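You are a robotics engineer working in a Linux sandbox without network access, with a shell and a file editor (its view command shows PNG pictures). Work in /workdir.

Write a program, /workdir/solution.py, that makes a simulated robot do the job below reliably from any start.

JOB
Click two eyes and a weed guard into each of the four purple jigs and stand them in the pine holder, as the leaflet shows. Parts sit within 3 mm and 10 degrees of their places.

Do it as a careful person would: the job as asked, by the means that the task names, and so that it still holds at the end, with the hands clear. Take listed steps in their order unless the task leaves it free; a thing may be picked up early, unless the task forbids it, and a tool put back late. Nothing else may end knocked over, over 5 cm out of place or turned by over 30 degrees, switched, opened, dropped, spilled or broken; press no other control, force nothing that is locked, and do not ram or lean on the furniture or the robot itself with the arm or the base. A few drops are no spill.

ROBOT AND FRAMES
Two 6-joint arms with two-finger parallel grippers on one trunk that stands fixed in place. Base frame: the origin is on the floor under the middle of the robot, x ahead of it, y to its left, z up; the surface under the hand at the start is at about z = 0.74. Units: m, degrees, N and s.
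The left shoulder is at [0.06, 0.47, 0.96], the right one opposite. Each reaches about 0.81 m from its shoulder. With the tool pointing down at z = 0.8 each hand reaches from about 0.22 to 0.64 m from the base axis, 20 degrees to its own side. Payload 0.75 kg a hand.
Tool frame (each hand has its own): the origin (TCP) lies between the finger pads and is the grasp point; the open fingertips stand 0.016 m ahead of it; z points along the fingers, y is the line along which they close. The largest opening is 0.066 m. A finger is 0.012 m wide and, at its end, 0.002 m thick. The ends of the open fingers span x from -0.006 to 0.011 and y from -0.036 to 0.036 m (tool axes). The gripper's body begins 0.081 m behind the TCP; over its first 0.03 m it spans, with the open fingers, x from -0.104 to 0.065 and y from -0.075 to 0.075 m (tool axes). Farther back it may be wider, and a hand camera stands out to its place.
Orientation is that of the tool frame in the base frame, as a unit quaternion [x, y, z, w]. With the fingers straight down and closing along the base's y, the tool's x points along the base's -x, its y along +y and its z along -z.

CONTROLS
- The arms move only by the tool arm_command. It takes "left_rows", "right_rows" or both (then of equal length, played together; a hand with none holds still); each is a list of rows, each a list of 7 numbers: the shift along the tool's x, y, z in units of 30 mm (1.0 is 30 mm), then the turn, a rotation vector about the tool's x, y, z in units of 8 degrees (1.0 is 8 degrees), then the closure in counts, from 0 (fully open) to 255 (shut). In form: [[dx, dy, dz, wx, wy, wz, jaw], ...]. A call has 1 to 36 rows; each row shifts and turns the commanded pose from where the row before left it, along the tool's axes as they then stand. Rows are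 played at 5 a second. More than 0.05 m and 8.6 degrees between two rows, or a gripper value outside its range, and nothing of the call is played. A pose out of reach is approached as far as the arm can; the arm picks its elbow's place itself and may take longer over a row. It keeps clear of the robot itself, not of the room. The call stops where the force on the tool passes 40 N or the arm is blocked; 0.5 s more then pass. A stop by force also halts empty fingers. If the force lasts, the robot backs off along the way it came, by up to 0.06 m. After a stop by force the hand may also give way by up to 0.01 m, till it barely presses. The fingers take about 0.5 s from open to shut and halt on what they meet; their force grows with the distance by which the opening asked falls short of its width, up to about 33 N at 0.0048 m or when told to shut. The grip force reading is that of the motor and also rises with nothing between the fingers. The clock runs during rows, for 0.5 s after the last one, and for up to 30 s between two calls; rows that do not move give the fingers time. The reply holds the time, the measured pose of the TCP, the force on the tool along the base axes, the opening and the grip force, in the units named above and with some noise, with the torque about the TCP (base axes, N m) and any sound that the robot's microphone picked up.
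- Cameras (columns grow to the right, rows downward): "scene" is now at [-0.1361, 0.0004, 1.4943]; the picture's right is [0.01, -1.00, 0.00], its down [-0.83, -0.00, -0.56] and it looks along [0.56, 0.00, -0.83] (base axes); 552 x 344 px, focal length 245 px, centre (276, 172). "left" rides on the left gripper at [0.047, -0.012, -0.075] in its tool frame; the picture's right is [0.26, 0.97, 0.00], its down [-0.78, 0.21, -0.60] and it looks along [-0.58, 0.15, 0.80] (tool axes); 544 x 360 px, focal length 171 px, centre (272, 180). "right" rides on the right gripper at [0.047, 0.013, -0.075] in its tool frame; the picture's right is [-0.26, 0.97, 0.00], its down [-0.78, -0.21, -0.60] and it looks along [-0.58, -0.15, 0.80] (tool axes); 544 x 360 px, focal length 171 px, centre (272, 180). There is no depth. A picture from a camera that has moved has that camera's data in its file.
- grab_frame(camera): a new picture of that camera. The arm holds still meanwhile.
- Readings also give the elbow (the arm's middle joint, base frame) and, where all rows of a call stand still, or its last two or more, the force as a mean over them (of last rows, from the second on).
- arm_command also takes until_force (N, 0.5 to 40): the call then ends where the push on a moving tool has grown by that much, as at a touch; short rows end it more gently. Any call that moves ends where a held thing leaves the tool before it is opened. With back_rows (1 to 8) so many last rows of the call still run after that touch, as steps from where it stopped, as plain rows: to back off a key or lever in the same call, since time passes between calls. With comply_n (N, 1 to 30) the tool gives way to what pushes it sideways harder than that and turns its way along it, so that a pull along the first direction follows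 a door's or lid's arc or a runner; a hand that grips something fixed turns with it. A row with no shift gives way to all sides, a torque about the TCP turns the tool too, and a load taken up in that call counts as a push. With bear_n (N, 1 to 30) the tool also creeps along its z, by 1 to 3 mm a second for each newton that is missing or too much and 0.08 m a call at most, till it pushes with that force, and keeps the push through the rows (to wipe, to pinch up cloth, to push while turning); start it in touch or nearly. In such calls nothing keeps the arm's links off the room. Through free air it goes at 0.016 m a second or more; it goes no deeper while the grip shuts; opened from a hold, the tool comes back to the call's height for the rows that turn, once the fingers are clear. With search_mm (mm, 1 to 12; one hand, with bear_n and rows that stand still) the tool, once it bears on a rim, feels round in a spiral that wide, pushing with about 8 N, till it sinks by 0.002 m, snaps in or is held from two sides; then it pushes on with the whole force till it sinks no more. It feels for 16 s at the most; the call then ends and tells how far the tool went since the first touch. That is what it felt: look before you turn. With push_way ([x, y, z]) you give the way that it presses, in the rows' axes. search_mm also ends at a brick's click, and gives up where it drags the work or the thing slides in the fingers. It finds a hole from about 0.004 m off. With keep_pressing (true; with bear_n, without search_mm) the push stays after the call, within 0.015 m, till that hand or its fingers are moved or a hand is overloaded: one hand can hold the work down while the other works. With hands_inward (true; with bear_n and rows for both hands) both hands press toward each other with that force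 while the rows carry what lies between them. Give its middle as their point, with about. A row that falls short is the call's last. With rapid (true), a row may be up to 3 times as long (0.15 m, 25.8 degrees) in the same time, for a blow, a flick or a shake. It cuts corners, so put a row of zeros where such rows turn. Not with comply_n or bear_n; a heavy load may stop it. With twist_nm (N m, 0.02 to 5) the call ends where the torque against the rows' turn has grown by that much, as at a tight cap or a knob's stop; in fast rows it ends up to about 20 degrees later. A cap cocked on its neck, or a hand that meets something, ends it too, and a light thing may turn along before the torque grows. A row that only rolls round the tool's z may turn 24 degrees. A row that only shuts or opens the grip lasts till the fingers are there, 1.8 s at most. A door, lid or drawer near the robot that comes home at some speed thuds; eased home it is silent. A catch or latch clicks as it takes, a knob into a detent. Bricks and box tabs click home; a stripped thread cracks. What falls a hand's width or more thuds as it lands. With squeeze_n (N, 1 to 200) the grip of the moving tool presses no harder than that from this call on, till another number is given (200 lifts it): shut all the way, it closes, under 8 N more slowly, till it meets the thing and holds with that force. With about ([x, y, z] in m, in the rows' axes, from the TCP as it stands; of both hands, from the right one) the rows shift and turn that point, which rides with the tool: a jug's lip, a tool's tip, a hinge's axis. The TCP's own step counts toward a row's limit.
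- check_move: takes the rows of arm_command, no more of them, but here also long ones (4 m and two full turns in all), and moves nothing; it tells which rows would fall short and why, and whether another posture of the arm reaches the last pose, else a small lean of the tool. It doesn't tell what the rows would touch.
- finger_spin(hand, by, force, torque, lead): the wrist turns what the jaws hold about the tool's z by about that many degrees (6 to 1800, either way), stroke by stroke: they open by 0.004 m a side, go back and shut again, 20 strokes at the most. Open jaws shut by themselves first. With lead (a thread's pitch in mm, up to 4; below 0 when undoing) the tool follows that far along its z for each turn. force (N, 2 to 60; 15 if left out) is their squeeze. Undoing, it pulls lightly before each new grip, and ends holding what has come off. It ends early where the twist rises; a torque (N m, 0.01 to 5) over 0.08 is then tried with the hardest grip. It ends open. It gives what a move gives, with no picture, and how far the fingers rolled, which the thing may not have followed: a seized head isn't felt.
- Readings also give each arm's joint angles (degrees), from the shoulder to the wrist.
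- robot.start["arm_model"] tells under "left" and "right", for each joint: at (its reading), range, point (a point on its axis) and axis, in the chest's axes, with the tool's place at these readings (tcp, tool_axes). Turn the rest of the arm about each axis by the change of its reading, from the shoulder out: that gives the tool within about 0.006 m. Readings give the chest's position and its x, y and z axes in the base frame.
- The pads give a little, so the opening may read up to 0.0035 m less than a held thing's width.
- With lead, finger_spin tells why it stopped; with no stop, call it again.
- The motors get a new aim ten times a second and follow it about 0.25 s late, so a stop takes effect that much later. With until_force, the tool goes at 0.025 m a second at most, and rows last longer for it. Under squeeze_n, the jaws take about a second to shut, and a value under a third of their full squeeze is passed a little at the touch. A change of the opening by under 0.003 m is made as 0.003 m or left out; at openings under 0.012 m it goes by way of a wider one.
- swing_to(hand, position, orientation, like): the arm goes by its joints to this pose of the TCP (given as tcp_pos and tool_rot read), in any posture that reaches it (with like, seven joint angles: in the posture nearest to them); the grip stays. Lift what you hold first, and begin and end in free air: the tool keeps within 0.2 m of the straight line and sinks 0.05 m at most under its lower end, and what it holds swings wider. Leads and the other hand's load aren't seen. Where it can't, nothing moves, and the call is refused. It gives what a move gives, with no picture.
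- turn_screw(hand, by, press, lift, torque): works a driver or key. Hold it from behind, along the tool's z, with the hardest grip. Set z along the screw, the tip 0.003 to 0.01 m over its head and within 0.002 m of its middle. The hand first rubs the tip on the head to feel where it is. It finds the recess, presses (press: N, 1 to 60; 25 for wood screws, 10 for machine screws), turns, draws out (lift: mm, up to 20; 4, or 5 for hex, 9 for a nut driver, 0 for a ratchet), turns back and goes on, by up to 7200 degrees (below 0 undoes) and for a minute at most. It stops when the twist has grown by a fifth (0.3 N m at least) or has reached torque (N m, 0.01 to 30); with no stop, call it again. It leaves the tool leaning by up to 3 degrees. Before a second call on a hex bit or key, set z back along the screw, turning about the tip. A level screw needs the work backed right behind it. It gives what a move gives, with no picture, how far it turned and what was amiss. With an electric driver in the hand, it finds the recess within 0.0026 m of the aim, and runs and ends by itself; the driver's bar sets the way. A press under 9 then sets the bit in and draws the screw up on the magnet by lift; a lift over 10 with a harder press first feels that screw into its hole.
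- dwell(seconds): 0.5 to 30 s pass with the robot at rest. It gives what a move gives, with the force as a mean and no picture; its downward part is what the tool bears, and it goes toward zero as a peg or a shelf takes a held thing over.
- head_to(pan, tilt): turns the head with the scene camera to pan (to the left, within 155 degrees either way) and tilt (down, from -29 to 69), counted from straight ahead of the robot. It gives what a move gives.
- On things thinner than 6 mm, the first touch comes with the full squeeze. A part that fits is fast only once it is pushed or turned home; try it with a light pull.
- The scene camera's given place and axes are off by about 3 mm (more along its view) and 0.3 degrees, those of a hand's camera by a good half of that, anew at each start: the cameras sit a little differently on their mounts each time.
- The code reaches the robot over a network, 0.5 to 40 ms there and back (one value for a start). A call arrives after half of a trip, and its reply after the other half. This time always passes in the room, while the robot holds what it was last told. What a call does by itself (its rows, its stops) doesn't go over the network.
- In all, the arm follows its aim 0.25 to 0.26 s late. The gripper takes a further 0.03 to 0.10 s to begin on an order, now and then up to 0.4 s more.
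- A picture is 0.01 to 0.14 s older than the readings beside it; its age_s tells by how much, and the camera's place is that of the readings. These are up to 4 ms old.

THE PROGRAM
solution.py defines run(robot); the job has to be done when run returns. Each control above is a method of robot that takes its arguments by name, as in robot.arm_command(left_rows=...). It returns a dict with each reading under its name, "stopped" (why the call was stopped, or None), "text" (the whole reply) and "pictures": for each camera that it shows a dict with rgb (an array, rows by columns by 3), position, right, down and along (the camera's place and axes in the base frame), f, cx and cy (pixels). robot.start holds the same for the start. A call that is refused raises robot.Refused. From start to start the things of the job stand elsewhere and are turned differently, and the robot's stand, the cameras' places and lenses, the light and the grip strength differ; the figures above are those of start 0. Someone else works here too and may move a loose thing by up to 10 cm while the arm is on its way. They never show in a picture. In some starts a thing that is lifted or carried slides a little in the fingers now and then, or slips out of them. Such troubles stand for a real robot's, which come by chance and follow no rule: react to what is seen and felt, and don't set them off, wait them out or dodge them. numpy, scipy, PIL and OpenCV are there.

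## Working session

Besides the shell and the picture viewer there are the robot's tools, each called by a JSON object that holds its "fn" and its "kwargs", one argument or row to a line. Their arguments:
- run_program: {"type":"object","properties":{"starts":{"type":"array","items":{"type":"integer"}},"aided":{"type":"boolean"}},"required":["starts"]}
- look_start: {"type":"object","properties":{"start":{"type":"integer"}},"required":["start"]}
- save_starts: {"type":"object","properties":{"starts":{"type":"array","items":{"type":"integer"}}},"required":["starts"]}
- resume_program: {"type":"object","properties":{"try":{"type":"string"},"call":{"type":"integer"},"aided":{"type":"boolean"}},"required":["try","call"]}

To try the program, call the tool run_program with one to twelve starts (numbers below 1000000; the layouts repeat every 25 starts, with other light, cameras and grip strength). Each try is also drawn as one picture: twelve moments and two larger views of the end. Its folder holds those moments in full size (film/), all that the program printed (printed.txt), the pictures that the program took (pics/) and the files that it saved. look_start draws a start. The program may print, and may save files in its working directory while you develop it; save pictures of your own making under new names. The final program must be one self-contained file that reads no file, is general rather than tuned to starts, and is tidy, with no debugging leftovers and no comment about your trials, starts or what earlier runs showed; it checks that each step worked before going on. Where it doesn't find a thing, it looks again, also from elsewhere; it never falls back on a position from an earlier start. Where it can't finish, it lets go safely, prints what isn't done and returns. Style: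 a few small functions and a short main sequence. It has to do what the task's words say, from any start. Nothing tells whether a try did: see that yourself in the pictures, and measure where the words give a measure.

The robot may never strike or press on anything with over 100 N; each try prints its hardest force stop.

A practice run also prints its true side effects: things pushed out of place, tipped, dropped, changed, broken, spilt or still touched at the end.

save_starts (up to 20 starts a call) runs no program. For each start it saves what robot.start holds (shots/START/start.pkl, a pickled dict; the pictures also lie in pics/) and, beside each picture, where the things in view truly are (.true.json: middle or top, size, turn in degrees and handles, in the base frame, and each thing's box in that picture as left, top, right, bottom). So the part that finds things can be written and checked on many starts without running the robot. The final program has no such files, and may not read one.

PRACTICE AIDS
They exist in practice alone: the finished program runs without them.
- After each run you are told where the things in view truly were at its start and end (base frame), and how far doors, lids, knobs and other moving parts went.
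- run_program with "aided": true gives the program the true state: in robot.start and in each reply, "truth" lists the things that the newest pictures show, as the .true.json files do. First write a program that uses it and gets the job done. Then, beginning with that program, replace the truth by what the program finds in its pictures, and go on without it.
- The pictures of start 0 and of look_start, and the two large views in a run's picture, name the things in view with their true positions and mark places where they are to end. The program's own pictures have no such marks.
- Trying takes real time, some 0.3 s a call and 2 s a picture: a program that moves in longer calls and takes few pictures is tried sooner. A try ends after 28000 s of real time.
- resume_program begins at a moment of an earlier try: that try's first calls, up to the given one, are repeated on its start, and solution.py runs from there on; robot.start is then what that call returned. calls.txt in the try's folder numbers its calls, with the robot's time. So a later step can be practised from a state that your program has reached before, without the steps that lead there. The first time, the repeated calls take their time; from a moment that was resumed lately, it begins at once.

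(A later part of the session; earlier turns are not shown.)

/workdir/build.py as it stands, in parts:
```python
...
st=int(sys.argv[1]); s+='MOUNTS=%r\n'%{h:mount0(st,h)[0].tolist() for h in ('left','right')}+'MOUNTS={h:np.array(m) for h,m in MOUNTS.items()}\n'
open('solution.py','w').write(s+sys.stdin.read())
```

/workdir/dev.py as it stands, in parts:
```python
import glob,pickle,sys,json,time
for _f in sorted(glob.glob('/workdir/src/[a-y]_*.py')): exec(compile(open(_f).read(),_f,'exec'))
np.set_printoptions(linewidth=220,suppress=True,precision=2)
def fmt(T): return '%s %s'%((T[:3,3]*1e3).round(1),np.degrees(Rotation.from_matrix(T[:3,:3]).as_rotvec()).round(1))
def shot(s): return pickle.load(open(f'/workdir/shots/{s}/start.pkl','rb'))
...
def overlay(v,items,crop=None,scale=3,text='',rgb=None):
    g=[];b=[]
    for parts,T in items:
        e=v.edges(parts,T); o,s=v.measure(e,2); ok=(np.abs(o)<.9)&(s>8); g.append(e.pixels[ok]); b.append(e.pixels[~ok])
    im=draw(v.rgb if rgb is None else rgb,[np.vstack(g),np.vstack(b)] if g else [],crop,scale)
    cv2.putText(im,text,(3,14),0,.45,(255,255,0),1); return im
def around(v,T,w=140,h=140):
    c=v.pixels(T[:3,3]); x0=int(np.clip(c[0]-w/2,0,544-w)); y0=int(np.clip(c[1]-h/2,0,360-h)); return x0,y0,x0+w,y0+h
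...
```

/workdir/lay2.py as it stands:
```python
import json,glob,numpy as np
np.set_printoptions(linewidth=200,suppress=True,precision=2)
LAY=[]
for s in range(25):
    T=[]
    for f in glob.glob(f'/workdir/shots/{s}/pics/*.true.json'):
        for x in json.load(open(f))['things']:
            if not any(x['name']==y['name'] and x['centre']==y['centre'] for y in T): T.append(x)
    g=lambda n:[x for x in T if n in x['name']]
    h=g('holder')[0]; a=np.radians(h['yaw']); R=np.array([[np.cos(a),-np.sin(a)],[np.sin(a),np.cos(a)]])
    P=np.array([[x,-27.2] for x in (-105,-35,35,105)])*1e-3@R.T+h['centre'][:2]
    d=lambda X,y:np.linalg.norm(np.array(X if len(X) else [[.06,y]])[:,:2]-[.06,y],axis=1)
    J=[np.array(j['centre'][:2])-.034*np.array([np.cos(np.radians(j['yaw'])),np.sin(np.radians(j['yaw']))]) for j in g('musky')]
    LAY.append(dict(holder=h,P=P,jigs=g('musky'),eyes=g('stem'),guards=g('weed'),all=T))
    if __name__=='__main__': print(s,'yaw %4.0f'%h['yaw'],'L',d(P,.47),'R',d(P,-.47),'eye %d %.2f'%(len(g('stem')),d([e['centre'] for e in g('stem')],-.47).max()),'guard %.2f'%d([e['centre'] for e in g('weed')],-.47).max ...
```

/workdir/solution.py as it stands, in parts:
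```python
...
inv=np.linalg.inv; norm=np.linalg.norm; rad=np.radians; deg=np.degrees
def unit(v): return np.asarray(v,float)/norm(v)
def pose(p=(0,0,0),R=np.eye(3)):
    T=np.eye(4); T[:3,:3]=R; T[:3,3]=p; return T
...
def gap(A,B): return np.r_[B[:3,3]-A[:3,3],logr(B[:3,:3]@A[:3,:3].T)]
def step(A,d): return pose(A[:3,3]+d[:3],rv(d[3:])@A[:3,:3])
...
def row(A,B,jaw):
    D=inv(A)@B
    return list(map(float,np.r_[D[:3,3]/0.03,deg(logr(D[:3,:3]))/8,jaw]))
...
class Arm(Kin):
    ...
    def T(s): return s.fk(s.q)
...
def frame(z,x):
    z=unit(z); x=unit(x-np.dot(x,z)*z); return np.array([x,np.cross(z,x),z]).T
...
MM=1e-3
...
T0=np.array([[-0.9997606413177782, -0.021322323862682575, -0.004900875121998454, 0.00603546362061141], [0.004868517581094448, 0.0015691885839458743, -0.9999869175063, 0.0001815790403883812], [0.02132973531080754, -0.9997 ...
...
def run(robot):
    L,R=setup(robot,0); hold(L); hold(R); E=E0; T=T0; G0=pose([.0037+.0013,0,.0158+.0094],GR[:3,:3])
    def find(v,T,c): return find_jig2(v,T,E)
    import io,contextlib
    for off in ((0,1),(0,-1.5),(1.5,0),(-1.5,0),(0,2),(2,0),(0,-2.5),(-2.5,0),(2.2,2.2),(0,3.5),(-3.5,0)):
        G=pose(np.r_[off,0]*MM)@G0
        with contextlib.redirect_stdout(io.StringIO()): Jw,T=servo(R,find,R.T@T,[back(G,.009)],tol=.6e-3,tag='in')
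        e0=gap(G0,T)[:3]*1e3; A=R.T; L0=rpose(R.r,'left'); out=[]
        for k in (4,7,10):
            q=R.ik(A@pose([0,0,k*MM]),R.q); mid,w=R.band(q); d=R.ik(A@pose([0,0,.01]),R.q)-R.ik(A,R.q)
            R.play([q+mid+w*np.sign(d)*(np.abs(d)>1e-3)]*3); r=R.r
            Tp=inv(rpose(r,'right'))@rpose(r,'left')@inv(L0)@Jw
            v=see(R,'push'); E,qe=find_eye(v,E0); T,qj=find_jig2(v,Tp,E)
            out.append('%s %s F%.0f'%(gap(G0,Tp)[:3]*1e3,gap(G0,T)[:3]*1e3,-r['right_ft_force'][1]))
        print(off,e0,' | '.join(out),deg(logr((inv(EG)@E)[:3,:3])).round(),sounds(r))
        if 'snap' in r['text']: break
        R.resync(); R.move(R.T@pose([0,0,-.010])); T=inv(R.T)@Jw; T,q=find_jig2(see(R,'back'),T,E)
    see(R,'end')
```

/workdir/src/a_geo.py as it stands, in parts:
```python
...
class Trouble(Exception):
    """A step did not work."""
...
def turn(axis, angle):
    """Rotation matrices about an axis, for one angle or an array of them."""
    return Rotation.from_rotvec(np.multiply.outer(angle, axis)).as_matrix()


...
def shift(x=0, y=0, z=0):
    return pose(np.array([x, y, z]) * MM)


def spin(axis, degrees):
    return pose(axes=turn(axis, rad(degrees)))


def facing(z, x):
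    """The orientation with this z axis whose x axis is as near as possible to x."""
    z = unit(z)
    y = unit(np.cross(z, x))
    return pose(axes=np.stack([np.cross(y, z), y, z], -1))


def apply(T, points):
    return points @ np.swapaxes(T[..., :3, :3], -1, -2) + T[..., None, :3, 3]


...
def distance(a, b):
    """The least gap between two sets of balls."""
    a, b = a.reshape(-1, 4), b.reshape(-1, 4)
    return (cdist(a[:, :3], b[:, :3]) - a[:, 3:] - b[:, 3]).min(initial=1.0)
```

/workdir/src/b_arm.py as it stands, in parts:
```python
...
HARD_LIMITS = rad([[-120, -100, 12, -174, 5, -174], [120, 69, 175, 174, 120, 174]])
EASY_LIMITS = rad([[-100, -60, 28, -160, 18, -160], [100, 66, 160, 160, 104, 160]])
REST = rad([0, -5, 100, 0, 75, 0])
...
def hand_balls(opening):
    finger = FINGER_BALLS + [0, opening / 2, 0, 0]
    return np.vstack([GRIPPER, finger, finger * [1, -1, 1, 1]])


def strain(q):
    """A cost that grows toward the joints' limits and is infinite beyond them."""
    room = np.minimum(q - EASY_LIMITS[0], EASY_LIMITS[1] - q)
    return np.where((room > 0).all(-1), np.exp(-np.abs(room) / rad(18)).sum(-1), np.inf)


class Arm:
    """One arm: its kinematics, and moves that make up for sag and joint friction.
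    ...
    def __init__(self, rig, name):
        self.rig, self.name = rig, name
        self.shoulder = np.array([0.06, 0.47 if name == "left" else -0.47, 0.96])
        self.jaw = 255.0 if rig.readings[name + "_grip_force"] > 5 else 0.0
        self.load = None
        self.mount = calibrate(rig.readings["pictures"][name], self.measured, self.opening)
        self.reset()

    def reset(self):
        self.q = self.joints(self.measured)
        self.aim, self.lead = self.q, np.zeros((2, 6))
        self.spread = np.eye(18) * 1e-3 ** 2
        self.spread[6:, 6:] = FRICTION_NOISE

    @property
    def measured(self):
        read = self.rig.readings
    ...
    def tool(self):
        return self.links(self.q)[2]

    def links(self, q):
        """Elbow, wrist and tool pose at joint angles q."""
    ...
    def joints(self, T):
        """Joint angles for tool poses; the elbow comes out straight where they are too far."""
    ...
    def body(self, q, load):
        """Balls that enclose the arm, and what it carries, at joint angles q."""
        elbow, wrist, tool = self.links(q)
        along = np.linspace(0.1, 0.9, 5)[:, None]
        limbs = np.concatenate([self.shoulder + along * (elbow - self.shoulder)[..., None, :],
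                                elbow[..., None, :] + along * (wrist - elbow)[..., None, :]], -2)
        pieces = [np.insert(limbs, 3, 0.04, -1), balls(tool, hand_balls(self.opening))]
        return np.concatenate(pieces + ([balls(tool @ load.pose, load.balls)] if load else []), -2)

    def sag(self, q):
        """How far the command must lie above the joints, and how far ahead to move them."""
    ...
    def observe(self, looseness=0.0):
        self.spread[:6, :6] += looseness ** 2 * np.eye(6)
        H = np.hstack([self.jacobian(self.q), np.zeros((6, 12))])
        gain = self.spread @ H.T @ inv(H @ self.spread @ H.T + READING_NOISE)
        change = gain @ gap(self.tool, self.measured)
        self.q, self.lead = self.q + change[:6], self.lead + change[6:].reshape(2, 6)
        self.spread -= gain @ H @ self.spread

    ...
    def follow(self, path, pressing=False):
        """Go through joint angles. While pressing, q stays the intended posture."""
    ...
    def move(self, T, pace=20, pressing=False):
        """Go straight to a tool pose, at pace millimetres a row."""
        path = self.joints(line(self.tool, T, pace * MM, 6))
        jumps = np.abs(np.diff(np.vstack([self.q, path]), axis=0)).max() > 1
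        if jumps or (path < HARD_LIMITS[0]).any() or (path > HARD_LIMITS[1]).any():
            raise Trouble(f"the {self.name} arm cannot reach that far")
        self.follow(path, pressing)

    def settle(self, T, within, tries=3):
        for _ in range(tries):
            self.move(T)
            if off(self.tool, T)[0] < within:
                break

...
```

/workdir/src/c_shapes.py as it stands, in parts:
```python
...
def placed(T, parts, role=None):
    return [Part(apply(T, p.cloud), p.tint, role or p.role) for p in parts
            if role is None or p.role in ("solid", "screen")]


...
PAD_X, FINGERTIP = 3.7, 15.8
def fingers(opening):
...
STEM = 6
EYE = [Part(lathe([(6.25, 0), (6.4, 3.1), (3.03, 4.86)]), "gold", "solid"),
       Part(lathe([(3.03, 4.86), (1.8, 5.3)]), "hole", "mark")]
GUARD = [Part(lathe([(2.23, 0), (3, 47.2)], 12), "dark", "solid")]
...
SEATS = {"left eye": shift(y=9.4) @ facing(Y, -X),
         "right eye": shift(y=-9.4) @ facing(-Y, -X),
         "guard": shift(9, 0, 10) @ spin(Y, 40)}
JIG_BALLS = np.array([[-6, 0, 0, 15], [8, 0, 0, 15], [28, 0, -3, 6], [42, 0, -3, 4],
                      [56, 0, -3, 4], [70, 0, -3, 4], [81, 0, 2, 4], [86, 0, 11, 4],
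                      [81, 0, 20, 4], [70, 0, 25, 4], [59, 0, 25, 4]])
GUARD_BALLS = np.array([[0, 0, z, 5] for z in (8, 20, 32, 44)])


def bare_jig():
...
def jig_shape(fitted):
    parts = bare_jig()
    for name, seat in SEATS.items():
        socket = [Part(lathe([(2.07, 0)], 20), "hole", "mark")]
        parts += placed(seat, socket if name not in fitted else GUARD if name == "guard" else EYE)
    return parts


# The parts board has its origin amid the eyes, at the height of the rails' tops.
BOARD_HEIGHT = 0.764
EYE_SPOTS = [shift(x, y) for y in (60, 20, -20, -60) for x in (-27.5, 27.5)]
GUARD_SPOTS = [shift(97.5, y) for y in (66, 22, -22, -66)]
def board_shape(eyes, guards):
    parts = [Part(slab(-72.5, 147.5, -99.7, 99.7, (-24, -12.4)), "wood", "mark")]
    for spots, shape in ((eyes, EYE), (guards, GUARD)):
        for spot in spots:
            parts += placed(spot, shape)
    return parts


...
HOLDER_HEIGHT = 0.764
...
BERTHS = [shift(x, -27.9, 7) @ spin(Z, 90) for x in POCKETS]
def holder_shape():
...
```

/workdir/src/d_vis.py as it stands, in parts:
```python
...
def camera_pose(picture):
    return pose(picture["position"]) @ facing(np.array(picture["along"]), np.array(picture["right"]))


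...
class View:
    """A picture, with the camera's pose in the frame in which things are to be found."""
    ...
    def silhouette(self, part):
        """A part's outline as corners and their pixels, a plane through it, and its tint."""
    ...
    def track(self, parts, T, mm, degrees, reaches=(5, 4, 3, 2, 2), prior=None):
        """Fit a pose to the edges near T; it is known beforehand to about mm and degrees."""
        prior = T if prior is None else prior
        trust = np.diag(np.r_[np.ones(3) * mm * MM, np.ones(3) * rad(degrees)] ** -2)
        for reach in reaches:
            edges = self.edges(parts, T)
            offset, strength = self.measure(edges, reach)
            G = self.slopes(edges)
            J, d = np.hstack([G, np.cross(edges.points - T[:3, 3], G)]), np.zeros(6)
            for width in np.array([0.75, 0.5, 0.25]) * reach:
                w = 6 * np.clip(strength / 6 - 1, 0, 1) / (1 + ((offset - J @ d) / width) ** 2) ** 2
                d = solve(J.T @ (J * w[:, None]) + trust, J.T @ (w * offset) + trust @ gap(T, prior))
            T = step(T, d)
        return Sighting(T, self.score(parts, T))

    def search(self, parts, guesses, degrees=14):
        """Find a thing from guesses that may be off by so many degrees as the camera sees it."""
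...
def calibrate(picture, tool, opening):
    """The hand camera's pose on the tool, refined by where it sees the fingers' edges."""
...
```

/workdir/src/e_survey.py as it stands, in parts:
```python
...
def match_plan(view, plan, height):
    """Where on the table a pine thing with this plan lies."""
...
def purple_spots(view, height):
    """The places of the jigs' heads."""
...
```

```bash
cd /workdir && python - <<'E'
s=open('src/b_arm.py').read()
s=s.replace('''        along = np.linspace(0.1, 0.9, 5)[:, None]
        limbs = np.concatenate([self.shoulder + along * (elbow - self.shoulder)[..., None, :],
                                elbow[..., None, :] + along * (wrist - elbow)[..., None, :]], -2)
        pieces = [np.insert(limbs, 3, 0.04, -1), balls(tool, hand_balls(self.opening))]
''','''        forearm = np.linspace(elbow, wrist, 7, axis=-2)
        pieces = [np.insert(forearm, 3, 0.035, -1), balls(tool, hand_balls(self.opening))]
''')
s=s.replace('[100, 66, 160, 160, 104, 160]','[100, 66, 145, 160, 104, 160]')
s=s.replace('''        self.reset()

    def reset(self):
''','''        self.reset()
        start = self.links(self.q + self.sag(self.q)[0])[2]
        rig.call("swing_to", hand=name, position=start[:3, 3].tolist(),
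                 orientation=Rotation.from_matrix(start[:3, :3]).as_quat().tolist(),
                 like=rig.readings[name + "_joint angles"])
        self.reset()
        self.aim = self.joints(start)

    def reset(self):
''')
s=s.replace('''                self.reset()
                raise Trouble''','''                for arm in self.rig.arms:
                    arm.reset()
                raise Trouble''')
s=s.replace('''self.mount = calibrate(rig.readings["pictures"][name], self.measured, self.opening)''','''start = rig.robot.start
        self.mount = calibrate(start["pictures"][name], self.measured, self.opening)''')
s=s.replace('''start = rig.robot.start
        self.mount = calibrate(start["pictures"][name]''','''self.mount = calibrate(rig.robot.start["pictures"][name]''')
open('src/b_arm.py','w').write(s)
E
cat > src/f_rig.py <<'E'
# ---------------------------------------------------------------- the workplace

CLEARANCE = 0.025
BASES = np.array([[0.06, y, 0.9, 0.11] for y in (-0.47, 0.47)])


class Rig:
    """The robot, and what is known of the things on the table."""

    def __init__(self, robot):
        self.robot, self.readings, self.heard = robot, dict(robot.start), ""
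        self.holder = self.board = None
        self.eyes, self.guards = dict(enumerate(EYE_SPOTS)), dict(enumerate(GUARD_SPOTS))
        self.standing = []
        self.dice = np.random.default_rng(0)
        self.arms = self.left, self.right = Arm(self, "left"), Arm(self, "right")

    def call(self, control, **arguments):
        reply = getattr(self.robot, control)(**arguments)
        self.readings.update(reply)
        self.heard += "".join(row for row in reply["text"].splitlines() if row.startswith("heard"))
        return reply

    def other(self, arm):
        return self.right if arm is self.left else self.left

    def overview(self):
        for arm in self.arms:
            self.park(arm)
        picture = self.call("grab_frame", camera="scene")["pictures"]["scene"]
        return View(picture, camera_pose(picture))

    def survey(self):
        view = self.overview()
        holder, board = match_plan(view, HOLDER_PLAN, 0.758), match_plan(view, BOARD_PLAN, 0.75)
        if min(holder.score, board.score) < 0.45:
            raise Trouble("the holder or the parts board is not in sight")
        self.holder, self.board = holder.pose, board.pose
        self.holder[2, 3], self.board[2, 3] = HOLDER_HEIGHT, BOARD_HEIGHT
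        self.lying = purple_spots(view, 0.768)

    def room(self, body, *others):
        """How far balls stay from the table, the things on it, the leaflet behind and others."""
        x, _, z, r = body.reshape(-1, 4).T
        obstacles, back = [BASES, *others], 1.0
        if self.holder is not None:
            obstacles += [balls(self.board @ spot, GUARD_BALLS) for spot in self.guards.values()]
            obstacles += [balls(self.holder @ BERTHS[k], DONE_BALLS) for k in self.standing]
            back = max(apply(self.holder, HOLDER[0].cloud)[:, 0].max(), self.board[0, 3] + 0.13)
        heights = np.minimum(z - np.where(x - r < 0.2, 0.84, 0.765), (z - 0.74 + back - x) * 0.7)
        return min((heights - r).min(), distance(body, np.vstack(obstacles)))

    def route(self, arm, goal):
        """A free path through joint space, or None."""
        other = self.other(arm)
        obstacle = other.body(other.q, other.load)
        ends = np.array([arm.q, goal])
        need = min(CLEARANCE, self.room(arm.body(ends, arm.load), obstacle) - 0.004)
        if distance(arm.body(goal, arm.load), obstacle) < 0.015:
            return None
        drawn_in = [ends + share * (REST - ends) * [1, 1, 1, 0, 0, 0] for share in (0.2, 0.4, 0.7, 1)]
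        random = [ends + self.dice.normal(size=(2, 6)) * rad(size) for size in range(8, 68) for _ in range(3)]
        for vias in [[]] + drawn_in + random:
            stops = [arm.q, *np.clip(np.reshape(vias, (-1, 6)), *EASY_LIMITS), goal]
            path = np.vstack([np.linspace(a, b, int(norm((b - a) * [2, 2, 2, 1, 1, 1]) / rad(7)) + 2)[1:]
                              for a, b in zip(stops, stops[1:])])
            if self.room(arm.body(path, arm.load), obstacle) > need:
                return path
        return None

    def travel(self, arm, goal):
        path = self.route(arm, goal)
        if path is None:
            self.park(self.other(arm))
            path = self.route(arm, goal)
        if path is None:
            raise Trouble(f"there is no free way for the {arm.name} arm")
        arm.follow(path)

    def park(self, arm):
        if np.abs(arm.q - REST).max() > rad(3):
            path = self.route(arm, REST)
            if path is None:
                raise Trouble(f"the {arm.name} arm cannot withdraw")
            arm.follow(path)


E
cat > src/g_skills.py <<'E'
# ---------------------------------------------------------------- grips

Grip = namedtuple("Grip", "pose opening width")
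STAND_OFF = 70


def grasp(point, way, camera_side, depth):
    """The tool pose that points along way and has point between its pads, depth past the TCP."""
    return pose(np.multiply(point, MM)) @ facing(way, camera_side) @ shift(-PAD_X, 0, -depth)


def head_grip(side, lean=0):
    """By the top and bottom of the head, from one cheek, which leaves the other cheek free."""
    return Grip(spin(X, lean) @ grasp([-1.5, 0, 0], -side * Y, -X, 9.5), 38, 22.3)


def guard_grip(way):
    """Across a guard, with its root on the camera's side."""
    return grasp([0, 0, 18], way, -Z, 10)


NECK_GRIP = Grip(grasp([26.5, 0, -2.9], turn(Y, rad(-12)) @ Z, -X, 10), 24, 6)


class Load:
    """A thing in a hand, with its pose in the tool's frame."""

    def __init__(self, name, in_hand):
        self.name, self.fitted = name, set()
        self.pose = self.taken = in_hand

    @property
    def shape(self):
        return {"eye": EYE, "guard": GUARD}.get(self.name) or jig_shape(self.fitted)

    @property
    def balls(self):
        if self.name == "jig":
            return DONE_BALLS if "guard" in self.fitted else JIG_BALLS
        return GUARD_BALLS if self.name == "guard" else np.array([[0, 0, 0, 7]])

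    def inspect(self, view):
        """Follow the thing in the fingers; it may have slid."""
        doubt = (2, 5) if self.name == "jig" else ([1.5, 0.3, 0.1], 3)
        seen = view.track(self.shape, self.pose, *doubt, prior=self.taken)
        self.pose = seen.pose
        return seen.score


class Target:
    """A thing that one hand watches and moves toward; its pose is as that arm reckons."""

    def __init__(self, arm, shape, guesses):
        self.arm, self.shape = arm, shape
        self.find(guesses)

    def look(self):
        view, load = self.arm.look(), self.arm.load
        if load:
            load.inspect(view)
            view.screens += [view.silhouette(part) for part in placed(load.pose, load.shape, "screen")]
        self.view, self.seen_from = view, self.arm.tool
        return view

    def find(self, guesses):
        view = self.look()
        seen = view.search(self.shape, [inv(self.arm.tool) @ guess for guess in guesses])
        if seen.score < 0.45:
            raise Trouble("the thing is not where it was expected")
        self.pose = self.arm.tool @ seen.pose

    def update(self):
        mm, degrees = off(self.seen_from, self.arm.tool)
        seen = self.look().track(self.shape, inv(self.arm.tool) @ self.pose,
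                                 0.8 + 0.08 * mm + 0.1 * degrees, 1 + 0.1 * degrees)
        if seen.score < 0.4:
            return self.find([self.pose])
        self.pose = self.arm.tool @ seen.pose

    def align(self, goal, within=3.0, tries=6):
        """Bring the hand to a pose in the thing's frame; or its load, if it has one."""
        for _ in range(tries):
            self.arm.settle(self.tool_for(goal), max(within, 0.8), 2)
            self.update()
            mm, degrees = off(self.arm.tool, self.tool_for(goal))
            if mm < within and degrees < 1.5 + within:
                break
        if mm > 2.5 * within:
            raise Trouble("the hand does not get to its mark")

    def tool_for(self, goal):
        return self.pose @ goal @ (inv(self.arm.load.pose) if self.arm.load else pose())


def nearby(T, camera):
    """Guesses around a pose: nearer to the camera and farther, and turned as it sees them."""
    way = unit(T[:3, 3] - camera[:3, 3])
    return [step(T, np.r_[way * mm * MM, way * rad(degrees)]) for mm in (0, -14, 14) for degrees in (0, -7, 7)]


def cheapest(costs, check):
    """The index of the lowest finite cost that passes the check."""
    for index in np.argsort(costs)[:400]:
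        if np.isfinite(costs[index]) and check(index):
            return index
    raise Trouble("no posture reaches there")


# ---------------------------------------------------------------- picking up

def go_over(rig, arm, things, grip_poses, costs=0.0):
    """Travel to a stand-off for the handiest of several grips; returns its index."""
    tools = things @ grip_poses
    near, far = arm.joints(tools), arm.joints(tools @ shift(z=-STAND_OFF))
    best = cheapest(costs + strain(near) + strain(far), lambda i: True)
    rig.travel(arm, far[best])
    return best


def close_on(target, grip, name):
    """Close in on a thing along the fingers and grip it."""
    arm = target.arm
    for back in (40, 14):
        target.align(grip.pose @ shift(z=-back), back / 7)
    target.align(grip.pose, 0.8)
    in_hand = inv(arm.tool) @ target.pose
    arm.grip(0)
    arm.observe(0.005)
    if abs(arm.opening - grip.width) > 2:
        arm.grip(grip.opening)
        arm.move(arm.tool @ shift(z=-STAND_OFF))
        raise Trouble(f"the grip on the {name} failed")
    centred = shift(y=-(in_hand @ grip.pose @ shift(PAD_X, 0, 10))[1, 3] / MM) @ in_hand
    return Load(name, centred)


def lift(arm, load, height):
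    arm.load = load
    arm.move(shift(z=12) @ arm.tool, pace=4)
    arm.move(shift(z=height - 12) @ arm.tool)
    load.inspect(arm.look())


def outward_axes(arm, place):
    """The upright pose at a place whose x axis points back toward the arm's shoulder."""
    return pose(place) @ facing(Z, arm.shoulder - place)


def fetch_jig(rig, arm):
    place = min(rig.lying, key=lambda p: p[0])
    rig.lying = [p for p in rig.lying if p is not place]
    arm.grip(38)
    views = np.array([spin(Y, lean) @ grasp([0, 0, 0], -Z, X, 35) for lean in (0, 10, 20, 30)])
    go_over(rig, arm, outward_axes(arm, place), views, np.arange(4) * 0.1)
    lying = [pose([*place[:2], 0.7645]) @ spin(Z, yaw) @ spin(X, -90) for yaw in range(0, 360, 15)]
    target = Target(arm, jig_shape(()), lying)
    grips = [head_grip(-1, lean) for lean in (0, -5, 5, -10, 10)]
    grip = grips[go_over(rig, arm, target.pose, np.array([g.pose for g in grips]), np.array([0, .3, .3, .8, .8]))]
    target.find(nearby(target.pose, arm.tool @ arm.mount))
    lift(arm, close_on(target, grip, "jig"), 70)


def fetch_part(rig, arm, name):
    stock = rig.guards if name == "guard" else rig.eyes
    key = min(stock)
    if name == "guard":
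        yaws = np.array([-30, -15, 0, 15, 30, 45, -45]) + 180
        grip = Grip(guard_grip(turn(Y, rad(30)) @ -Z), 20, 4.5)
        costs = np.abs(yaws - 180) / 200
    else:
        yaws, costs = np.array([180, 0]), np.array([0, 1])
        grip = Grip(grasp([0, 0, 0], -Z, X, FINGERTIP + 0.5), 24, 11.5)
    arm.grip(grip.opening)
    spots = stock[key] @ spin(Z, yaws)
    spot = spots[go_over(rig, arm, rig.board @ spots, grip.pose, costs)]
    shape = placed(inv(spot), board_shape(rig.eyes.values(), rig.guards.values()))
    target = Target(arm, shape, nearby(rig.board @ spot, arm.tool @ arm.mount))
    load = close_on(target, grip, name)
    del stock[key]
    lift(arm, load, 60)


# ---------------------------------------------------------------- work with both hands

def meet(rig, worker, goal):
    """Present the held jig so that the other hand can come to goal, a tool pose on the jig."""
    holder, count = rig.other(worker), 30000
    jig = holder.load
    middle = np.array([rig.holder[0, 3], 0, 0.88])
    places = middle + rig.dice.uniform([-0.08, -0.12, 0], [0.06, 0.12, 0.14], (count, 3))
    poses = pose(places, Rotation.from_quat(rig.dice.normal(size=(count, 4))).as_matrix())
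    tools = {holder: poses @ inv(jig.pose), worker: poses @ goal}
    near = {arm: arm.joints(T) for arm, T in tools.items()}
    far = {arm: arm.joints(T @ shift(z=-STAND_OFF)) for arm, T in tools.items()}
    looks_up = (tools[worker] @ worker.mount)[:, 2, 2]
    costs = (sum(strain(near[arm]) + strain(far[arm]) + 0.05 * norm(near[arm] - arm.q, axis=1) for arm in tools)
             + 3 * np.maximum(looks_up + 0.5, 0) + 3 * norm(places - middle, axis=1))

    def free(i):
        return all(rig.room(arm.body(np.array([near[arm][i], far[arm][i]]), arm.load)) > 0.03 for arm in tools)

    best = cheapest(costs, free)
    rig.travel(holder, near[holder][best])
    jig.inspect(holder.look())
    rig.travel(worker, far[worker][best])
    shape = jig.shape + placed(inv(jig.pose), fingers(holder.opening), "screen")
    return Target(worker, shape, nearby(holder.tool @ jig.pose, worker.tool @ worker.mount))


def let_go(arm, opening):
    arm.grip(opening)
    arm.load = None
    arm.observe(0.01)
    arm.move(arm.tool @ shift(z=-20), pace=8)
    arm.move(arm.tool @ shift(z=20 - STAND_OFF))


def take_over(rig, taker, grip):
    """The other hand passes the jig to this one."""
    giver = rig.other(taker)
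    taker.grip(grip.opening)
    load = close_on(meet(rig, taker, grip.pose), grip, "jig")
    load.fitted, taker.load = giver.load.fitted, load
    let_go(giver, giver.opening + 17)
    taker.observe(0.01)
    load.inspect(taker.look())


def push(rig, arm, seat, height):
    """Push a part along its stem from this height over its seat; True once it has clicked."""
    holder = rig.other(arm)
    start = arm.tool
    way = -(start @ arm.load.pose)[:3, 2]

    def apart():
        return (holder.measured @ holder.load.pose @ seat - arm.measured @ arm.load.pose)[:3, 3] @ way / MM

    first, rig.heard = apart(), ""
    for depth in height + np.r_[-3:13:3, 16:60:4]:
        arm.move(pose(way * depth * MM) @ start, pace=2, pressing=True)
        left = height + apart() - first
        force = norm(rig.readings[arm.name + "_ft_force"])
        note("push", depth, left, force, rig.heard)
        if "snap" in rig.heard or force > 34 or (depth > height + 2 and left > 3.5):
            break
    clicked = "snap" in rig.heard
    arm.move(pose(way * (height - left + 1 if clicked else -2) * MM) @ start, pace=4, pressing=clicked)
    holder.observe(0.02)
    return clicked


def fit(rig, arm, place):
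    """Click the part in this hand into the jig in the other hand."""
    jig, seat = rig.other(arm).load, SEATS[place]
    if place == "guard":
        seat = seat @ spin(Z, -90 * np.sign(inv(jig.pose)[1, 3]))
    target = meet(rig, arm, seat @ inv(arm.load.pose))
    for height in (40, 20):
        target.align(seat @ shift(z=height), height / 10)
    for x, y in ((0, 0), (1.3, 0), (-1.3, 0), (0, 0), (2.6, 0), (-2.6, 0), (0, 1.5), (0, -1.5)):
        target.align(seat @ shift(x, y, STEM + 3), 0.7)
        height = (inv(target.pose @ seat) @ arm.tool @ arm.load.pose)[2, 3] / MM
        if push(rig, arm, seat, height):
            jig.fitted.add(place)
            return
    raise Trouble(f"the {place} does not click in")


E
python - <<'E'
s=open('/workdir/src/c_shapes.py').read()
s=s.replace('''GUARD_BALLS = np.array([[0, 0, z, 5] for z in (8, 20, 32, 44)])
''','''GUARD_BALLS = np.array([[0, 0, z, 5] for z in (8, 20, 32, 44)])
DONE_BALLS = np.vstack([JIG_BALLS, balls(SEATS["guard"], GUARD_BALLS) / MM])
''')
s=s.replace('''    return parts


''' ,'''    return parts


''').rstrip()+'\n\n\nHOLDER = holder_shape()\n\n\n'
open('/workdir/src/c_shapes.py','w').write(s)
s=open('/workdir/src/d_vis.py').read()
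s=s.replace('trust = np.diag(np.r_[np.ones(3) * mm * MM, np.ones(3) * rad(degrees)] ** -2)','trust = np.diag(np.r_[np.ones(3) * mm * MM, np.ones(3) * rad(degrees)] ** -2.0)')
open('/workdir/src/d_vis.py','w').write(s)
E
cat > tail.py <<'E'

# ======== development logging ========
import pickle as _pk, traceback as _tb
np.set_printoptions(linewidth=220,suppress=True,precision=1)
_LOG=[]; _CL={}; _ST=dict(n=0,depth=0,last=None,tag='',rig=None)
def note(*a): _LOG.append(dict(kind='note',n=_ST['n'],tag=_ST['tag'],text=' '.join('%.2f'%x if isinstance(x,float) else str(x) for x in a)))
def _pack(parts):
    out=[]
    for p in parts:
        k=hash(p.cloud.round(5).tobytes()); _CL.setdefault(k,p.cloud.astype(np.float32)); out.append((k,p.tint,p.role))
    return out
def _call(self,control,**kw):
    r=_call0(self,control,**kw); _ST['n']+=1; _ST['rig']=self
    e=dict(kind='call',n=_ST['n'],control=control,tag=_ST['tag'],r={k:v for k,v in r.items() if k not in('pictures','text')},extra=[x for x in r['text'].splitlines() if not x.startswith(('left','right','chest','time','head '))])
    if control=='grab_frame': _ST['last']=(_ST['n'],kw['camera']); e['pic']={k:v for k,v in r['pictures'][kw['camera']].items() if k!='rgb'}
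    _LOG.append(e); return r
_call0=Rig.call; Rig.call=_call
def _wrapv(name):
    f=getattr(View,name)
    def g(self,parts,T,*a,**k):
        _ST['depth']+=1
        try: s=f(self,parts,T,*a,**k)
        finally: _ST['depth']-=1
        if not _ST['depth']:
            rig=_ST['rig']; h=_ST['last'][1]
            _LOG.append(dict(kind=name,n=_ST['last'][0],hand=h,tag=_ST['tag'],mount=self.mount,screens=[(None,x[1].astype(np.float32),x[2],x[3]) for x in self.screens],parts=_pack(parts),T0=T,T=s.pose,score=s.score,args=a,kw=k,tool=getattr(rig,h).tool if h!='scene' else None,fn=_tb.extract_stack(limit=2)[0].name))
        return s
    setattr(View,name,g)
_wrapv('track'); _wrapv('search')
def _wrapf(name):
    f=globals()[name]
    def g(*a,**k):
        old=_ST['tag']; _ST['tag']=name+':'+','.join(x if isinstance(x,str) else x.name for x in a if isinstance(x,(str,Arm))); n0=_ST['n']; note('begin')
        try: return f(*a,**k)
        except Exception as e: note('EXC',repr(e)); print('EXC in',_ST['tag'],_ST['n'],repr(e)[:150]); raise
        finally: _ST['tag']=old
    globals()[name]=g
for _n in ('fetch_jig','fetch_part','take_over','fit','stand'):
    if _n in globals(): _wrapf(_n)
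_run0=run
def run(robot):
    try: _run0(robot)
    except Exception: print(_tb.format_exc()[-700:])
    finally: _pk.dump((_LOG,_CL),open('log.pkl','wb')); print('calls',_ST['n'])
E
cat > mk.py <<'E'
import glob,sys
s=''.join(open(f).read() for f in sorted(glob.glob('/workdir/src/[a-y]_*.py')))
main=open(sys.argv[1] if len(sys.argv)>1 and sys.argv[1]!='final' else '/workdir/src/z_main.py').read()
if 'final' in sys.argv:
    import re
    s=re.sub(r'^ *note\(.*\n','',s+main,flags=re.M)
else: s+=main+open('/workdir/tail.py').read()
compile(s,'solution.py','exec'); open('/workdir/solution.py','w').write(s); print(len(s.splitlines()),'lines')
E
cat > e1.py <<'E'
def run(robot):
    rig=Rig(robot); L,R=rig.arms
    rig.survey()
    fetch_jig(rig,L)
    fetch_part(rig,R,'eye'); fit(rig,R,'left eye'); let_go(R,24)
    take_over(rig,R,NECK_GRIP); take_over(rig,L,head_grip(1))
    fetch_part(rig,R,'eye'); fit(rig,R,'right eye'); let_go(R,24)
    R.grip(66)
    for way,side in (((-.64,0,-.77),-Y),((-.4,.3,-.85),-Y),((-.2,.5,-.85),-Y),((0,0,-1),X),((-.5,.3,-.8),X),((-.3,.8,-.5),-X),((0,.9,-.4),-Y),((-.5,.7,-.5),-Y)):
        t=meet(rig,R,grasp([9,0,10],np.array(way),side,35)); t.align(grasp([9,0,10],np.array(way),side,35)); R.move(R.tool@shift(z=-60))
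E
python mk.py e1.py
cat > fake.py <<'E'
# planner dry run without vision
from dev import *
from lay2 import LAY
class Robot:
    def __init__(s,k): s.start=shot(k)
    def swing_to(s,**k): return dict(text='',stopped=None)
    def arm_command(s,**k): s.rows=getattr(s,'rows',0)+len(list(k.values())[0]); return dict(text='',stopped=None)
    def grab_frame(s,camera): return dict(text='',pictures=s.start['pictures'])
Arm.observe=lambda s,l=0:None
rig=Rig(Robot(0)); L,R=rig.arms
print(fmt(gap(L.tool,L.measured)[None]*np.ones((4,1))) if 0 else off(L.tool,L.measured))
rig.survey(); print(rig.robot.rows,fmt(L.tool))
E
python fake.py
```

```text
1013 lines
(np.float64(5.594315114139762e-14), np.float64(5.499254987730525e-15))
41 [ 426.7  470.  1041.2] [  0. 170.   0.]
```

{"fn": "run_program", "kwargs": {
  "starts": [0],
  "aided": true
}}

```text
start 0: the program ran to its end; ended at 300 s after 236 calls; force stops 0; side effects: wj jig1 is still touched; picture: runs/023_start0/film.png
truly, at the start (base frame, m): pine jig holder middle [0.471, -0.002, 0.756], turned -11.0 degrees; musky jig middle [0.408, 0.306, 0.764], turned -68.0 degrees; musky jig middle [0.45, 0.317, 0.764], turned -73.0 degrees; musky jig middle [0.495, 0.339, 0.764], turned -66.0 degrees; musky jig middle [0.537, 0.349, 0.764], turned -71.0 degrees; stem eye middle [0.425, -0.233, 0.763], turned -78.0 degrees; stem eye middle [0.479, -0.221, 0.763], turned -78.0 degrees; stem eye middle [0.434, -0.272, 0.763], turned -78.0 degrees; stem eye middle [0.488, -0.26, 0.763], turned -78.0 degrees; long weed guard middle [0.556, -0.244, 0.785], turned -78.0 degrees; stem eye middle [0.442, -0.311, 0.763], turned -78.0 degrees; stem eye middle [0.496, -0.3, 0.763], turned -78.0 degrees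; long weed guard middle [0.565, -0.287, 0.785], turned -78.0 degrees; stem eye middle [0.451, -0.35, 0.763], turned -78.0 degrees; stem eye middle [0.505, -0.339, 0.763], turned -78.0 degrees; long weed guard middle [0.574, -0.33, 0.785], turned -78.0 degrees
truly, at the end (base frame, m): pine jig holder middle [0.471, -0.002, 0.756], turned -11.0 degrees; musky jig middle [0.405, -0.116, 0.961], turned -76.0 degrees; musky jig middle [0.45, 0.317, 0.764], turned -73.0 degrees; musky jig middle [0.495, 0.339, 0.764], turned -66.0 degrees; musky jig middle [0.537, 0.349, 0.764], turned -71.0 degrees; stem eye middle [0.407, -0.081, 0.955], turned 155.0 degrees; stem eye middle [0.399, -0.088, 0.94], turned 4.0 degrees; long weed guard middle [0.547, -0.2, 0.785], turned -78.0 degrees; stem eye middle [0.434, -0.272, 0.763], turned -78.0 degrees; stem eye middle [0.488, -0.26, 0.763], turned -78.0 degrees; long weed guard middle [0.556, -0.243, 0.785], turned -78.0 degrees; stem eye middle [0.443, -0.311, 0.763], turned -78.0 degrees; stem eye middle [0.496, -0.299, 0.763], turned -78.0 degrees; long weed guard middle [0.565, -0.286, 0.785], turned -78.0 degrees; long weed guard middle [0.574, -0.329, 0.785], turned -78.0 degrees; eye and guard board middle [0.502, -0.278, 0.752], turned -78.0 degrees
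Traceback (most recent call last):
  File "solution.py", line 1011, in run
    try: _run0(robot)
         ~~~~~^^^^^^^
  File "solution.py", line 969, in run
    t=meet(rig,R,grasp([9,0,10],np.array(way),side,35)); t.align(grasp([9,0,10],np.array(way),side,35)); R.move(R.tool@shift(z=-60))
                                                         ~~~~~~~^^^^^^^^^^^^^^^^^^^^^^^^^^^^^^^^^^^^^^^
  File "solution.py", line 780, in align
    raise Trouble("the hand does not get to its mark")
<run_path>.Trouble: the hand does not get to its mark

calls 236
```

```bash
cd /workdir && cat > lg.py <<'E'
from dev import *
import os
class Log:
    def __init__(s,run=''):
        s.dir=sorted(glob.glob('/workdir/runs/*%s*'%run if 'start' in run else '/workdir/runs/%s*'%run))[-1] if not os.path.isdir(run) else run
        s.log,s.cl=pickle.load(open(s.dir+'/log.pkl','rb'))
        s.calls={e['n']:e for e in s.log if e['kind']=='call'}
        s.looks=[e for e in s.log if e['kind'] in('track','search')]
        fs=[f for f in sorted(glob.glob(s.dir+'/pics/*.png'),key=lambda f:int(os.path.basename(f).split('_')[0]))]
        g=[e for e in s.calls.values() if e['control']=='grab_frame']
        s.files=dict(zip([e['n'] for e in g],fs[-len(g):])) if g else {}
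    def rgb(s,n): return cv2.imread(s.files[n])[...,::-1]
    def parts(s,e): return [Part(s.cl[k].astype(float),t,r) for k,t,r in e['parts']]
    def view(s,e):
        v=View(dict(s.calls[e['n']]['pic'],rgb=s.rgb(e['n'])),e['mount']); v.screens=e['screens']; return v
    def ov(s,e,w=140,h=140,scale=2.5,full=False):
        v=s.view(e); return overlay(v,[(s.parts(e),e['T'])],None if full else around(v,e['T'],w,h),scale,'%d %s %.2f'%(e['n'],e['tag'][:16],e['score']),s.rgb(e['n']))
    def show(s,a=0,b=1e9,only=None):
        for e in s.log:
            if not a<=e['n']<=b: continue
            if e['kind']=='note': print(e['n'],e['tag'],e['text'])
            elif e['kind']=='call':
                if e['extra']: print(e['n'],e['extra'])
            elif only is None or e['fn'] in only:
                d=gap(e['T0'] if e['kind']=='track' else e['T0'][0],e['T']); print(e['n'],' ',e['hand'][0],e['fn'][:4],'%.2f'%e['score'],(d[:3]*1e3).round(1),np.degrees(d[3:]).round().astype(int),(e['T'][:3,3]*1e3).round(1))
np.set_printoptions(linewidth=220,suppress=True,precision=1)
E
python -c "
from lg import *
l=Log(); l.show(0,200)"
```

```text
5 ['taken']
5 fetch_jig:left begin
8 ['taken']
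8   l find 0.86 [1.1 3.6 2.1] [ 0 -1 64] [  4.5   3.1 110.9]
10 ['taken']
10   l find 0.92 [ 1.6  1.9 -2.1] [2 0 0] [ 4.9 -0.  77.2]
12 ['taken']
12   l upda 0.90 [ 1.2  1.5 -0.9] [1 0 0] [ 1.8  0.9 49.9]
14 ['taken']
14   l upda 0.91 [ 0.9  1.3 -0.1] [-1  0  0] [ 2.6 -0.1 23.4]
17 ['taken']
17   l upda 0.88 [0.8 0.7 0.3] [-1  0  0] [2.2 0.9 8.9]
19 ['taken']
19   l upda 0.88 [ 0.3 -0.  -0.2] [1 0 0] [2.4 0.7 9.4]
22 ['taken']
22   l upda 0.90 [-0.3 -0.1 -0.2] [0 0 0] [ 2.6 -0.5  9.7]
26 ['taken']
26   l insp 0.85 [ 0.5 -0.3 -0.7] [0 0 0] [ 3.1 -0.3  9. ]
26 fetch_part:right,eye begin
29 ['taken']
29   r find 0.89 [-6.5 12.4 -2.1] [-4 -1  0] [-3.3 11.8 85.8]
31 ['taken']
31   r upda 0.93 [-0.4 -2.9  0. ] [0 0 0] [ 3.3 -2.  55.7]
33 ['taken']
33   r upda 0.96 [ 0.7 -1.7  0.2] [0 0 0] [ 4.9 -1.5 30.5]
36 ['taken']
36   r upda 0.95 [ 0.3 -0.7 -0. ] [0 0 0] [ 3.8 -0.2 16.6]
40 ['taken']
40   r insp 0.68 [ 0. -0. -0.] [-1  0  1] [ 3.8 -0.  16.6]
40 fit:right,left eye begin
42 ['taken']
42   l insp 0.75 [0.  0.2 0.4] [-1  0  0] [ 3.1 -0.1  9.4]
44 ['taken']
44   r insp 0.81 [-3.1  0.1  0. ] [0 1 0] [ 0.7  0.  16.6]
44   r find 0.79 [ -0.5  -0.9 -14.9] [ 0 -3 -5] [ 0.6 -4.6 83.4]
46 ['taken']
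46   r insp 0.81 [ 0.  -0.1 -0. ] [0 0 0] [ 0.7 -0.  16.5]
46   r upda 0.90 [ 0.3 -1.  -1.2] [-3  0  1] [ 1.8 -1.  65.4]
48 ['taken']
48   r insp 0.77 [ 0.  -0.1 -0. ] [0 1 1] [ 0.7 -0.1 16.5]
48   r upda 0.91 [-0.9  0.1 -2.1] [-1  0  0] [ 0.2  1.6 63.8]
50 ['taken']
50   r insp 0.84 [-0.   0.1  0. ] [0 0 0] [ 0.7 -0.  16.6]
50   r upda 0.86 [ 0.8 -1.3 -0.7] [-2  0  0] [ 3.  -0.4 44.1]
53 ['taken']
53   r insp 0.74 [-0.1 -0.1 -0. ] [ 0 -1  0] [ 0.6 -0.1 16.6]
53   r upda 0.84 [-0.2  0.2 -1.2] [-1  0  0] [-0.6  0.  44.2]
56 ['taken']
56   r insp 0.84 [0.1 0.  0. ] [0 1 0] [ 0.7 -0.  16.6]
56   r upda 0.83 [-0.5  0.4  0.3] [-1  0  0] [ 0.9  0.9 46.6]
59 ['taken']
59   r insp 0.74 [-0.  0. -0.] [0 0 0] [ 0.7 -0.  16.6]
59   r upda 0.84 [ 1.3 -0.7 -2. ] [-1  1  0] [ 3.1  0.9 31.9]
62 ['taken']
62   r insp 0.74 [-0.  0. -0.] [0 0 0] [ 0.7 -0.  16.5]
62   r upda 0.83 [ 0.2  0.4 -1.1] [-1  0  0] [ 2.1  0.6 33.8]
64 ['taken']
64   r insp 0.84 [-0.  -0.1  0. ] [0 0 0] [ 0.7 -0.1 16.6]
64   r upda 0.81 [-0.7  0.3  0.1] [0 0 0] [-0.1 -0.1 35. ]
67 ['taken']
67   r insp 0.74 [-0.  0. -0.] [ 0 -1 -1] [ 0.7 -0.1 16.6]
67   r upda 0.87 [ 0.6 -0.2 -0.7] [0 0 0] [ 1.7  0.4 34.7]
68 fit:right,left eye push 5.73 3.28 11.47 
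69 fit:right,left eye push 8.73 3.49 12.71 
70 fit:right,left eye push 11.73 3.40 14.60 
71 fit:right,left eye push 14.73 3.71 15.43 
75 ['taken']
75   r insp 0.84 [ 0. -0. -0.] [0 1 0] [ 0.7 -0.1 16.5]
75   r upda 0.78 [-0.1  1.3 -0.1] [0 0 0] [-1.1  1.7 34.6]
78 ['taken']
78   r insp 0.81 [-0.2  0.  -0. ] [ 0 -2  1] [ 0.5 -0.1 16.5]
78   r upda 0.83 [ 0.5 -0.1 -0.2] [0 0 0] [ 0.4 -0.  34.4]
81 ['taken']
81   r insp 0.77 [ 0.2  0.1 -0. ] [ 0  2 -1] [ 0.7 -0.  16.5]
81   r upda 0.83 [0.1 0.1 0.1] [1 0 0] [-1.   1.5 35. ]
84 ['taken']
84   r insp 0.81 [-0.  -0.2 -0. ] [1 0 0] [ 0.7 -0.2 16.5]
84   r upda 0.81 [-0.1  0.3  0.4] [0 0 0] [-0.9  0.5 35.6]
87 ['taken']
87   r insp 0.81 [-0.   0.2  0. ] [-1  1  0] [ 0.7 -0.  16.6]
87   r upda 0.81 [-0.2 -0.7 -0.2] [0 0 0] [-0.9 -1.5 34.3]
90 ['taken']
90   r insp 0.71 [-0. -0. -0.] [0 0 0] [ 0.7 -0.  16.6]
90   r upda 0.85 [0.5 0.5 0.1] [0 0 0] [ 0.7  0.8 35.1]
91 fit:right,left eye push 6.12 3.03 11.74 
92 fit:right,left eye push 9.12 0.23 9.40 
93 fit:right,left eye push 12.12 -1.89 9.62 
94 fit:right,left eye push 15.12 -1.49 11.88 
95 fit:right,left eye push 18.12 -1.59 16.05 
96 fit:right,left eye push 21.12 -1.19 16.20 
97 fit:right,left eye push 25.12 -1.37 17.45 
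98 fit:right,left eye push 29.12 -1.38 20.03 
99 ['heard: snap']
99 fit:right,left eye push 33.12 -2.17 20.67 heard: snap
103 take_over:right begin
106 ['taken']
106   l insp 0.87 [-0.  -0.4 -0.3] [1 0 0] [ 3.1 -0.5  9.1]
108 ['taken']
108   r find 0.90 [-6.2  2.3 -3. ] [-7 -2  0] [24.2  4.4 84.5]
110 ['taken']
110   r upda 0.75 [-1.1 -4.2 -1.3] [0 3 0] [28.  -3.9 56.8]
112 ['taken']
112   r upda 0.89 [-0.2  0.7  0.4] [4 0 1] [28.9 -0.7 60.3]
115 ['taken']
115   r upda 0.91 [ 2.7  0.7 -0.4] [-3 -5  0] [32.2 -0.6 33. ]
118 ['taken']
118   r upda 0.85 [-1.4 -1.8 -1.9] [0 0 0] [28.5 -3.5 30.6]
120 ['taken']
120   r upda 0.78 [-0.1  0.3 -0.1] [0 1 0] [28.5  1.2 32.4]
123 ['taken']
123   r upda 0.86 [ 0.9 -0.7  0. ] [ 0 -1  0] [30.  -1.3 18.8]
126 ['taken']
126   r upda 0.83 [-0.2 -0.1 -0.5] [0 0 0] [29.1 -0.1 18.7]
131 ['taken']
131   r insp 0.79 [-0.3 -0.5  1.6] [ 1 -1  0] [28.8 -0.5 20.3]
131 take_over:left begin
134 ['taken']
134   r insp 0.72 [-0.1 -0.5  0.8] [5 2 2] [28.7 -1.  21.1]
137 ['taken']
137   l find 0.88 [-14.  -17.9  -4.9] [ -1  -2 -10] [-16.4 -22.   79.2]
139 ['taken']
139   l upda 0.84 [ 3.2  0.3 -1.1] [ 0  0 -1] [ 5.6  1.8 47.1]
141 ['taken']
141   l upda 0.86 [1.2 0.5 0.4] [0 0 0] [ 4.1  0.1 23. ]
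144 ['taken']
144   l upda 0.84 [ 0.7  0.2 -0.1] [0 0 0] [ 4.4 -0.4  9.9]
147 ['taken']
147   l upda 0.85 [ 0.1  0.2 -0.3] [0 0 0] [ 2.4 -0.   8.9]
152 ['taken']
152   l insp 0.78 [-0.3  0.3  0.2] [0 0 1] [2.1 0.3 9.2]
152 fetch_part:right,eye begin
155 ['taken']
155   r find 0.90 [-7.3 12.3 -1.9] [-3 -1  0] [-3.1 12.  85.2]
157 ['taken']
157   r upda 0.92 [-0.2 -2.1  0. ] [0 0 0] [ 4.5 -2.7 59. ]
160 ['taken']
160   r upda 0.92 [ 0.9 -2.2 -0.2] [0 0 0] [ 3.8 -1.3 28.8]
163 ['taken']
163   r upda 0.90 [ 0.2 -1.   0.1] [0 0 0] [ 4.6  0.2 16. ]
166 ['taken']
166   r upda 0.91 [0.1 0.1 0. ] [0 0 0] [ 3.6  0.8 15.6]
168 ['taken']
168   r upda 0.91 [ 0.   0.1 -0. ] [0 0 0] [ 3.8  0.5 15.7]
172 ['taken']
172   r insp 0.84 [-0.2  0.  -0. ] [-1  0  1] [ 3.7  0.  15.7]
172 fit:right,right eye begin
175 ['taken']
175   l insp 0.83 [-0.1 -0.2  3.9] [-2  1 -2] [ 2.   0.1 13.1]
177 ['taken']
177   r insp 0.77 [ 0.1 -0.1  0. ] [ 1  2 -1] [ 3.8 -0.1 15.7]
177   r find 0.80 [ -7.8   1.2 -21.1] [-8  2 -3] [-7.7 -0.2 73.1]
179 ['taken']
179   r insp 0.84 [-0.  -0.1  0. ] [1 0 0] [ 3.8 -0.1 15.7]
179   r upda 0.73 [-3.  -2.6 -3. ] [-1 -1  0] [ 2.6 -2.  63. ]
181 ['taken']
181   r insp 0.81 [-0.   0.2  0. ] [-1  0  0] [ 3.8  0.  15.7]
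181   r upda 0.75 [-0.9 -0.5  1. ] [ 0 -1  0] [ 5.8 -0.1 65.9]
184 ['taken']
184   r insp 0.84 [ 0.1 -0.1 -0. ] [1 1 0] [ 3.9 -0.1 15.7]
184   r upda 0.78 [ 1.5 -0.8  0.2] [0 0 0] [ 6.9  0.3 46.2]
186 ['taken']
186   r insp 0.77 [-0.1  0.   0. ] [ 0 -1  0] [ 3.8 -0.1 15.7]
186   r upda 0.81 [-0.  -0.3 -1. ] [0 0 0] [ 3.4  0.1 43.7]
188 ['taken']
188   r insp 0.81 [0.  0.1 0. ] [-1  1  0] [ 3.8  0.  15.7]
188   r upda 0.79 [-0.3  0.1  0.5] [0 0 0] [ 5.3  1.1 46. ]
191 ['taken']
191   r insp 0.77 [-0.2 -0.1  0. ] [ 1 -2  1] [ 3.7 -0.  15.7]
191   r upda 0.76 [ 1.3 -0.2 -1.5] [0 1 0] [ 4.1  1.1 32.2]
194 ['taken']
194   r insp 0.77 [-0.1  0.  -0. ] [-1 -1  0] [ 3.6  0.  15.7]
194   r upda 0.83 [-0.2 -0.1 -0.5] [-1  1  0] [ 4.6 -1.2 33.6]
197 ['taken']
197   r insp 0.81 [ 0.1 -0.1  0. ] [1 2 1] [ 3.7 -0.1 15.7]
197   r upda 0.86 [-0.3  0.3  0.5] [0 0 0] [ 2.9  0.2 34.3]
200 ['taken']
200   r insp 0.73 [0.2 0.1 0. ] [ 0  3 -1] [ 3.9 -0.1 15.7]
200   r upda 0.84 [ 0.2 -0.4  0. ] [0 0 0] [ 3.5 -1.2 32.8]
```

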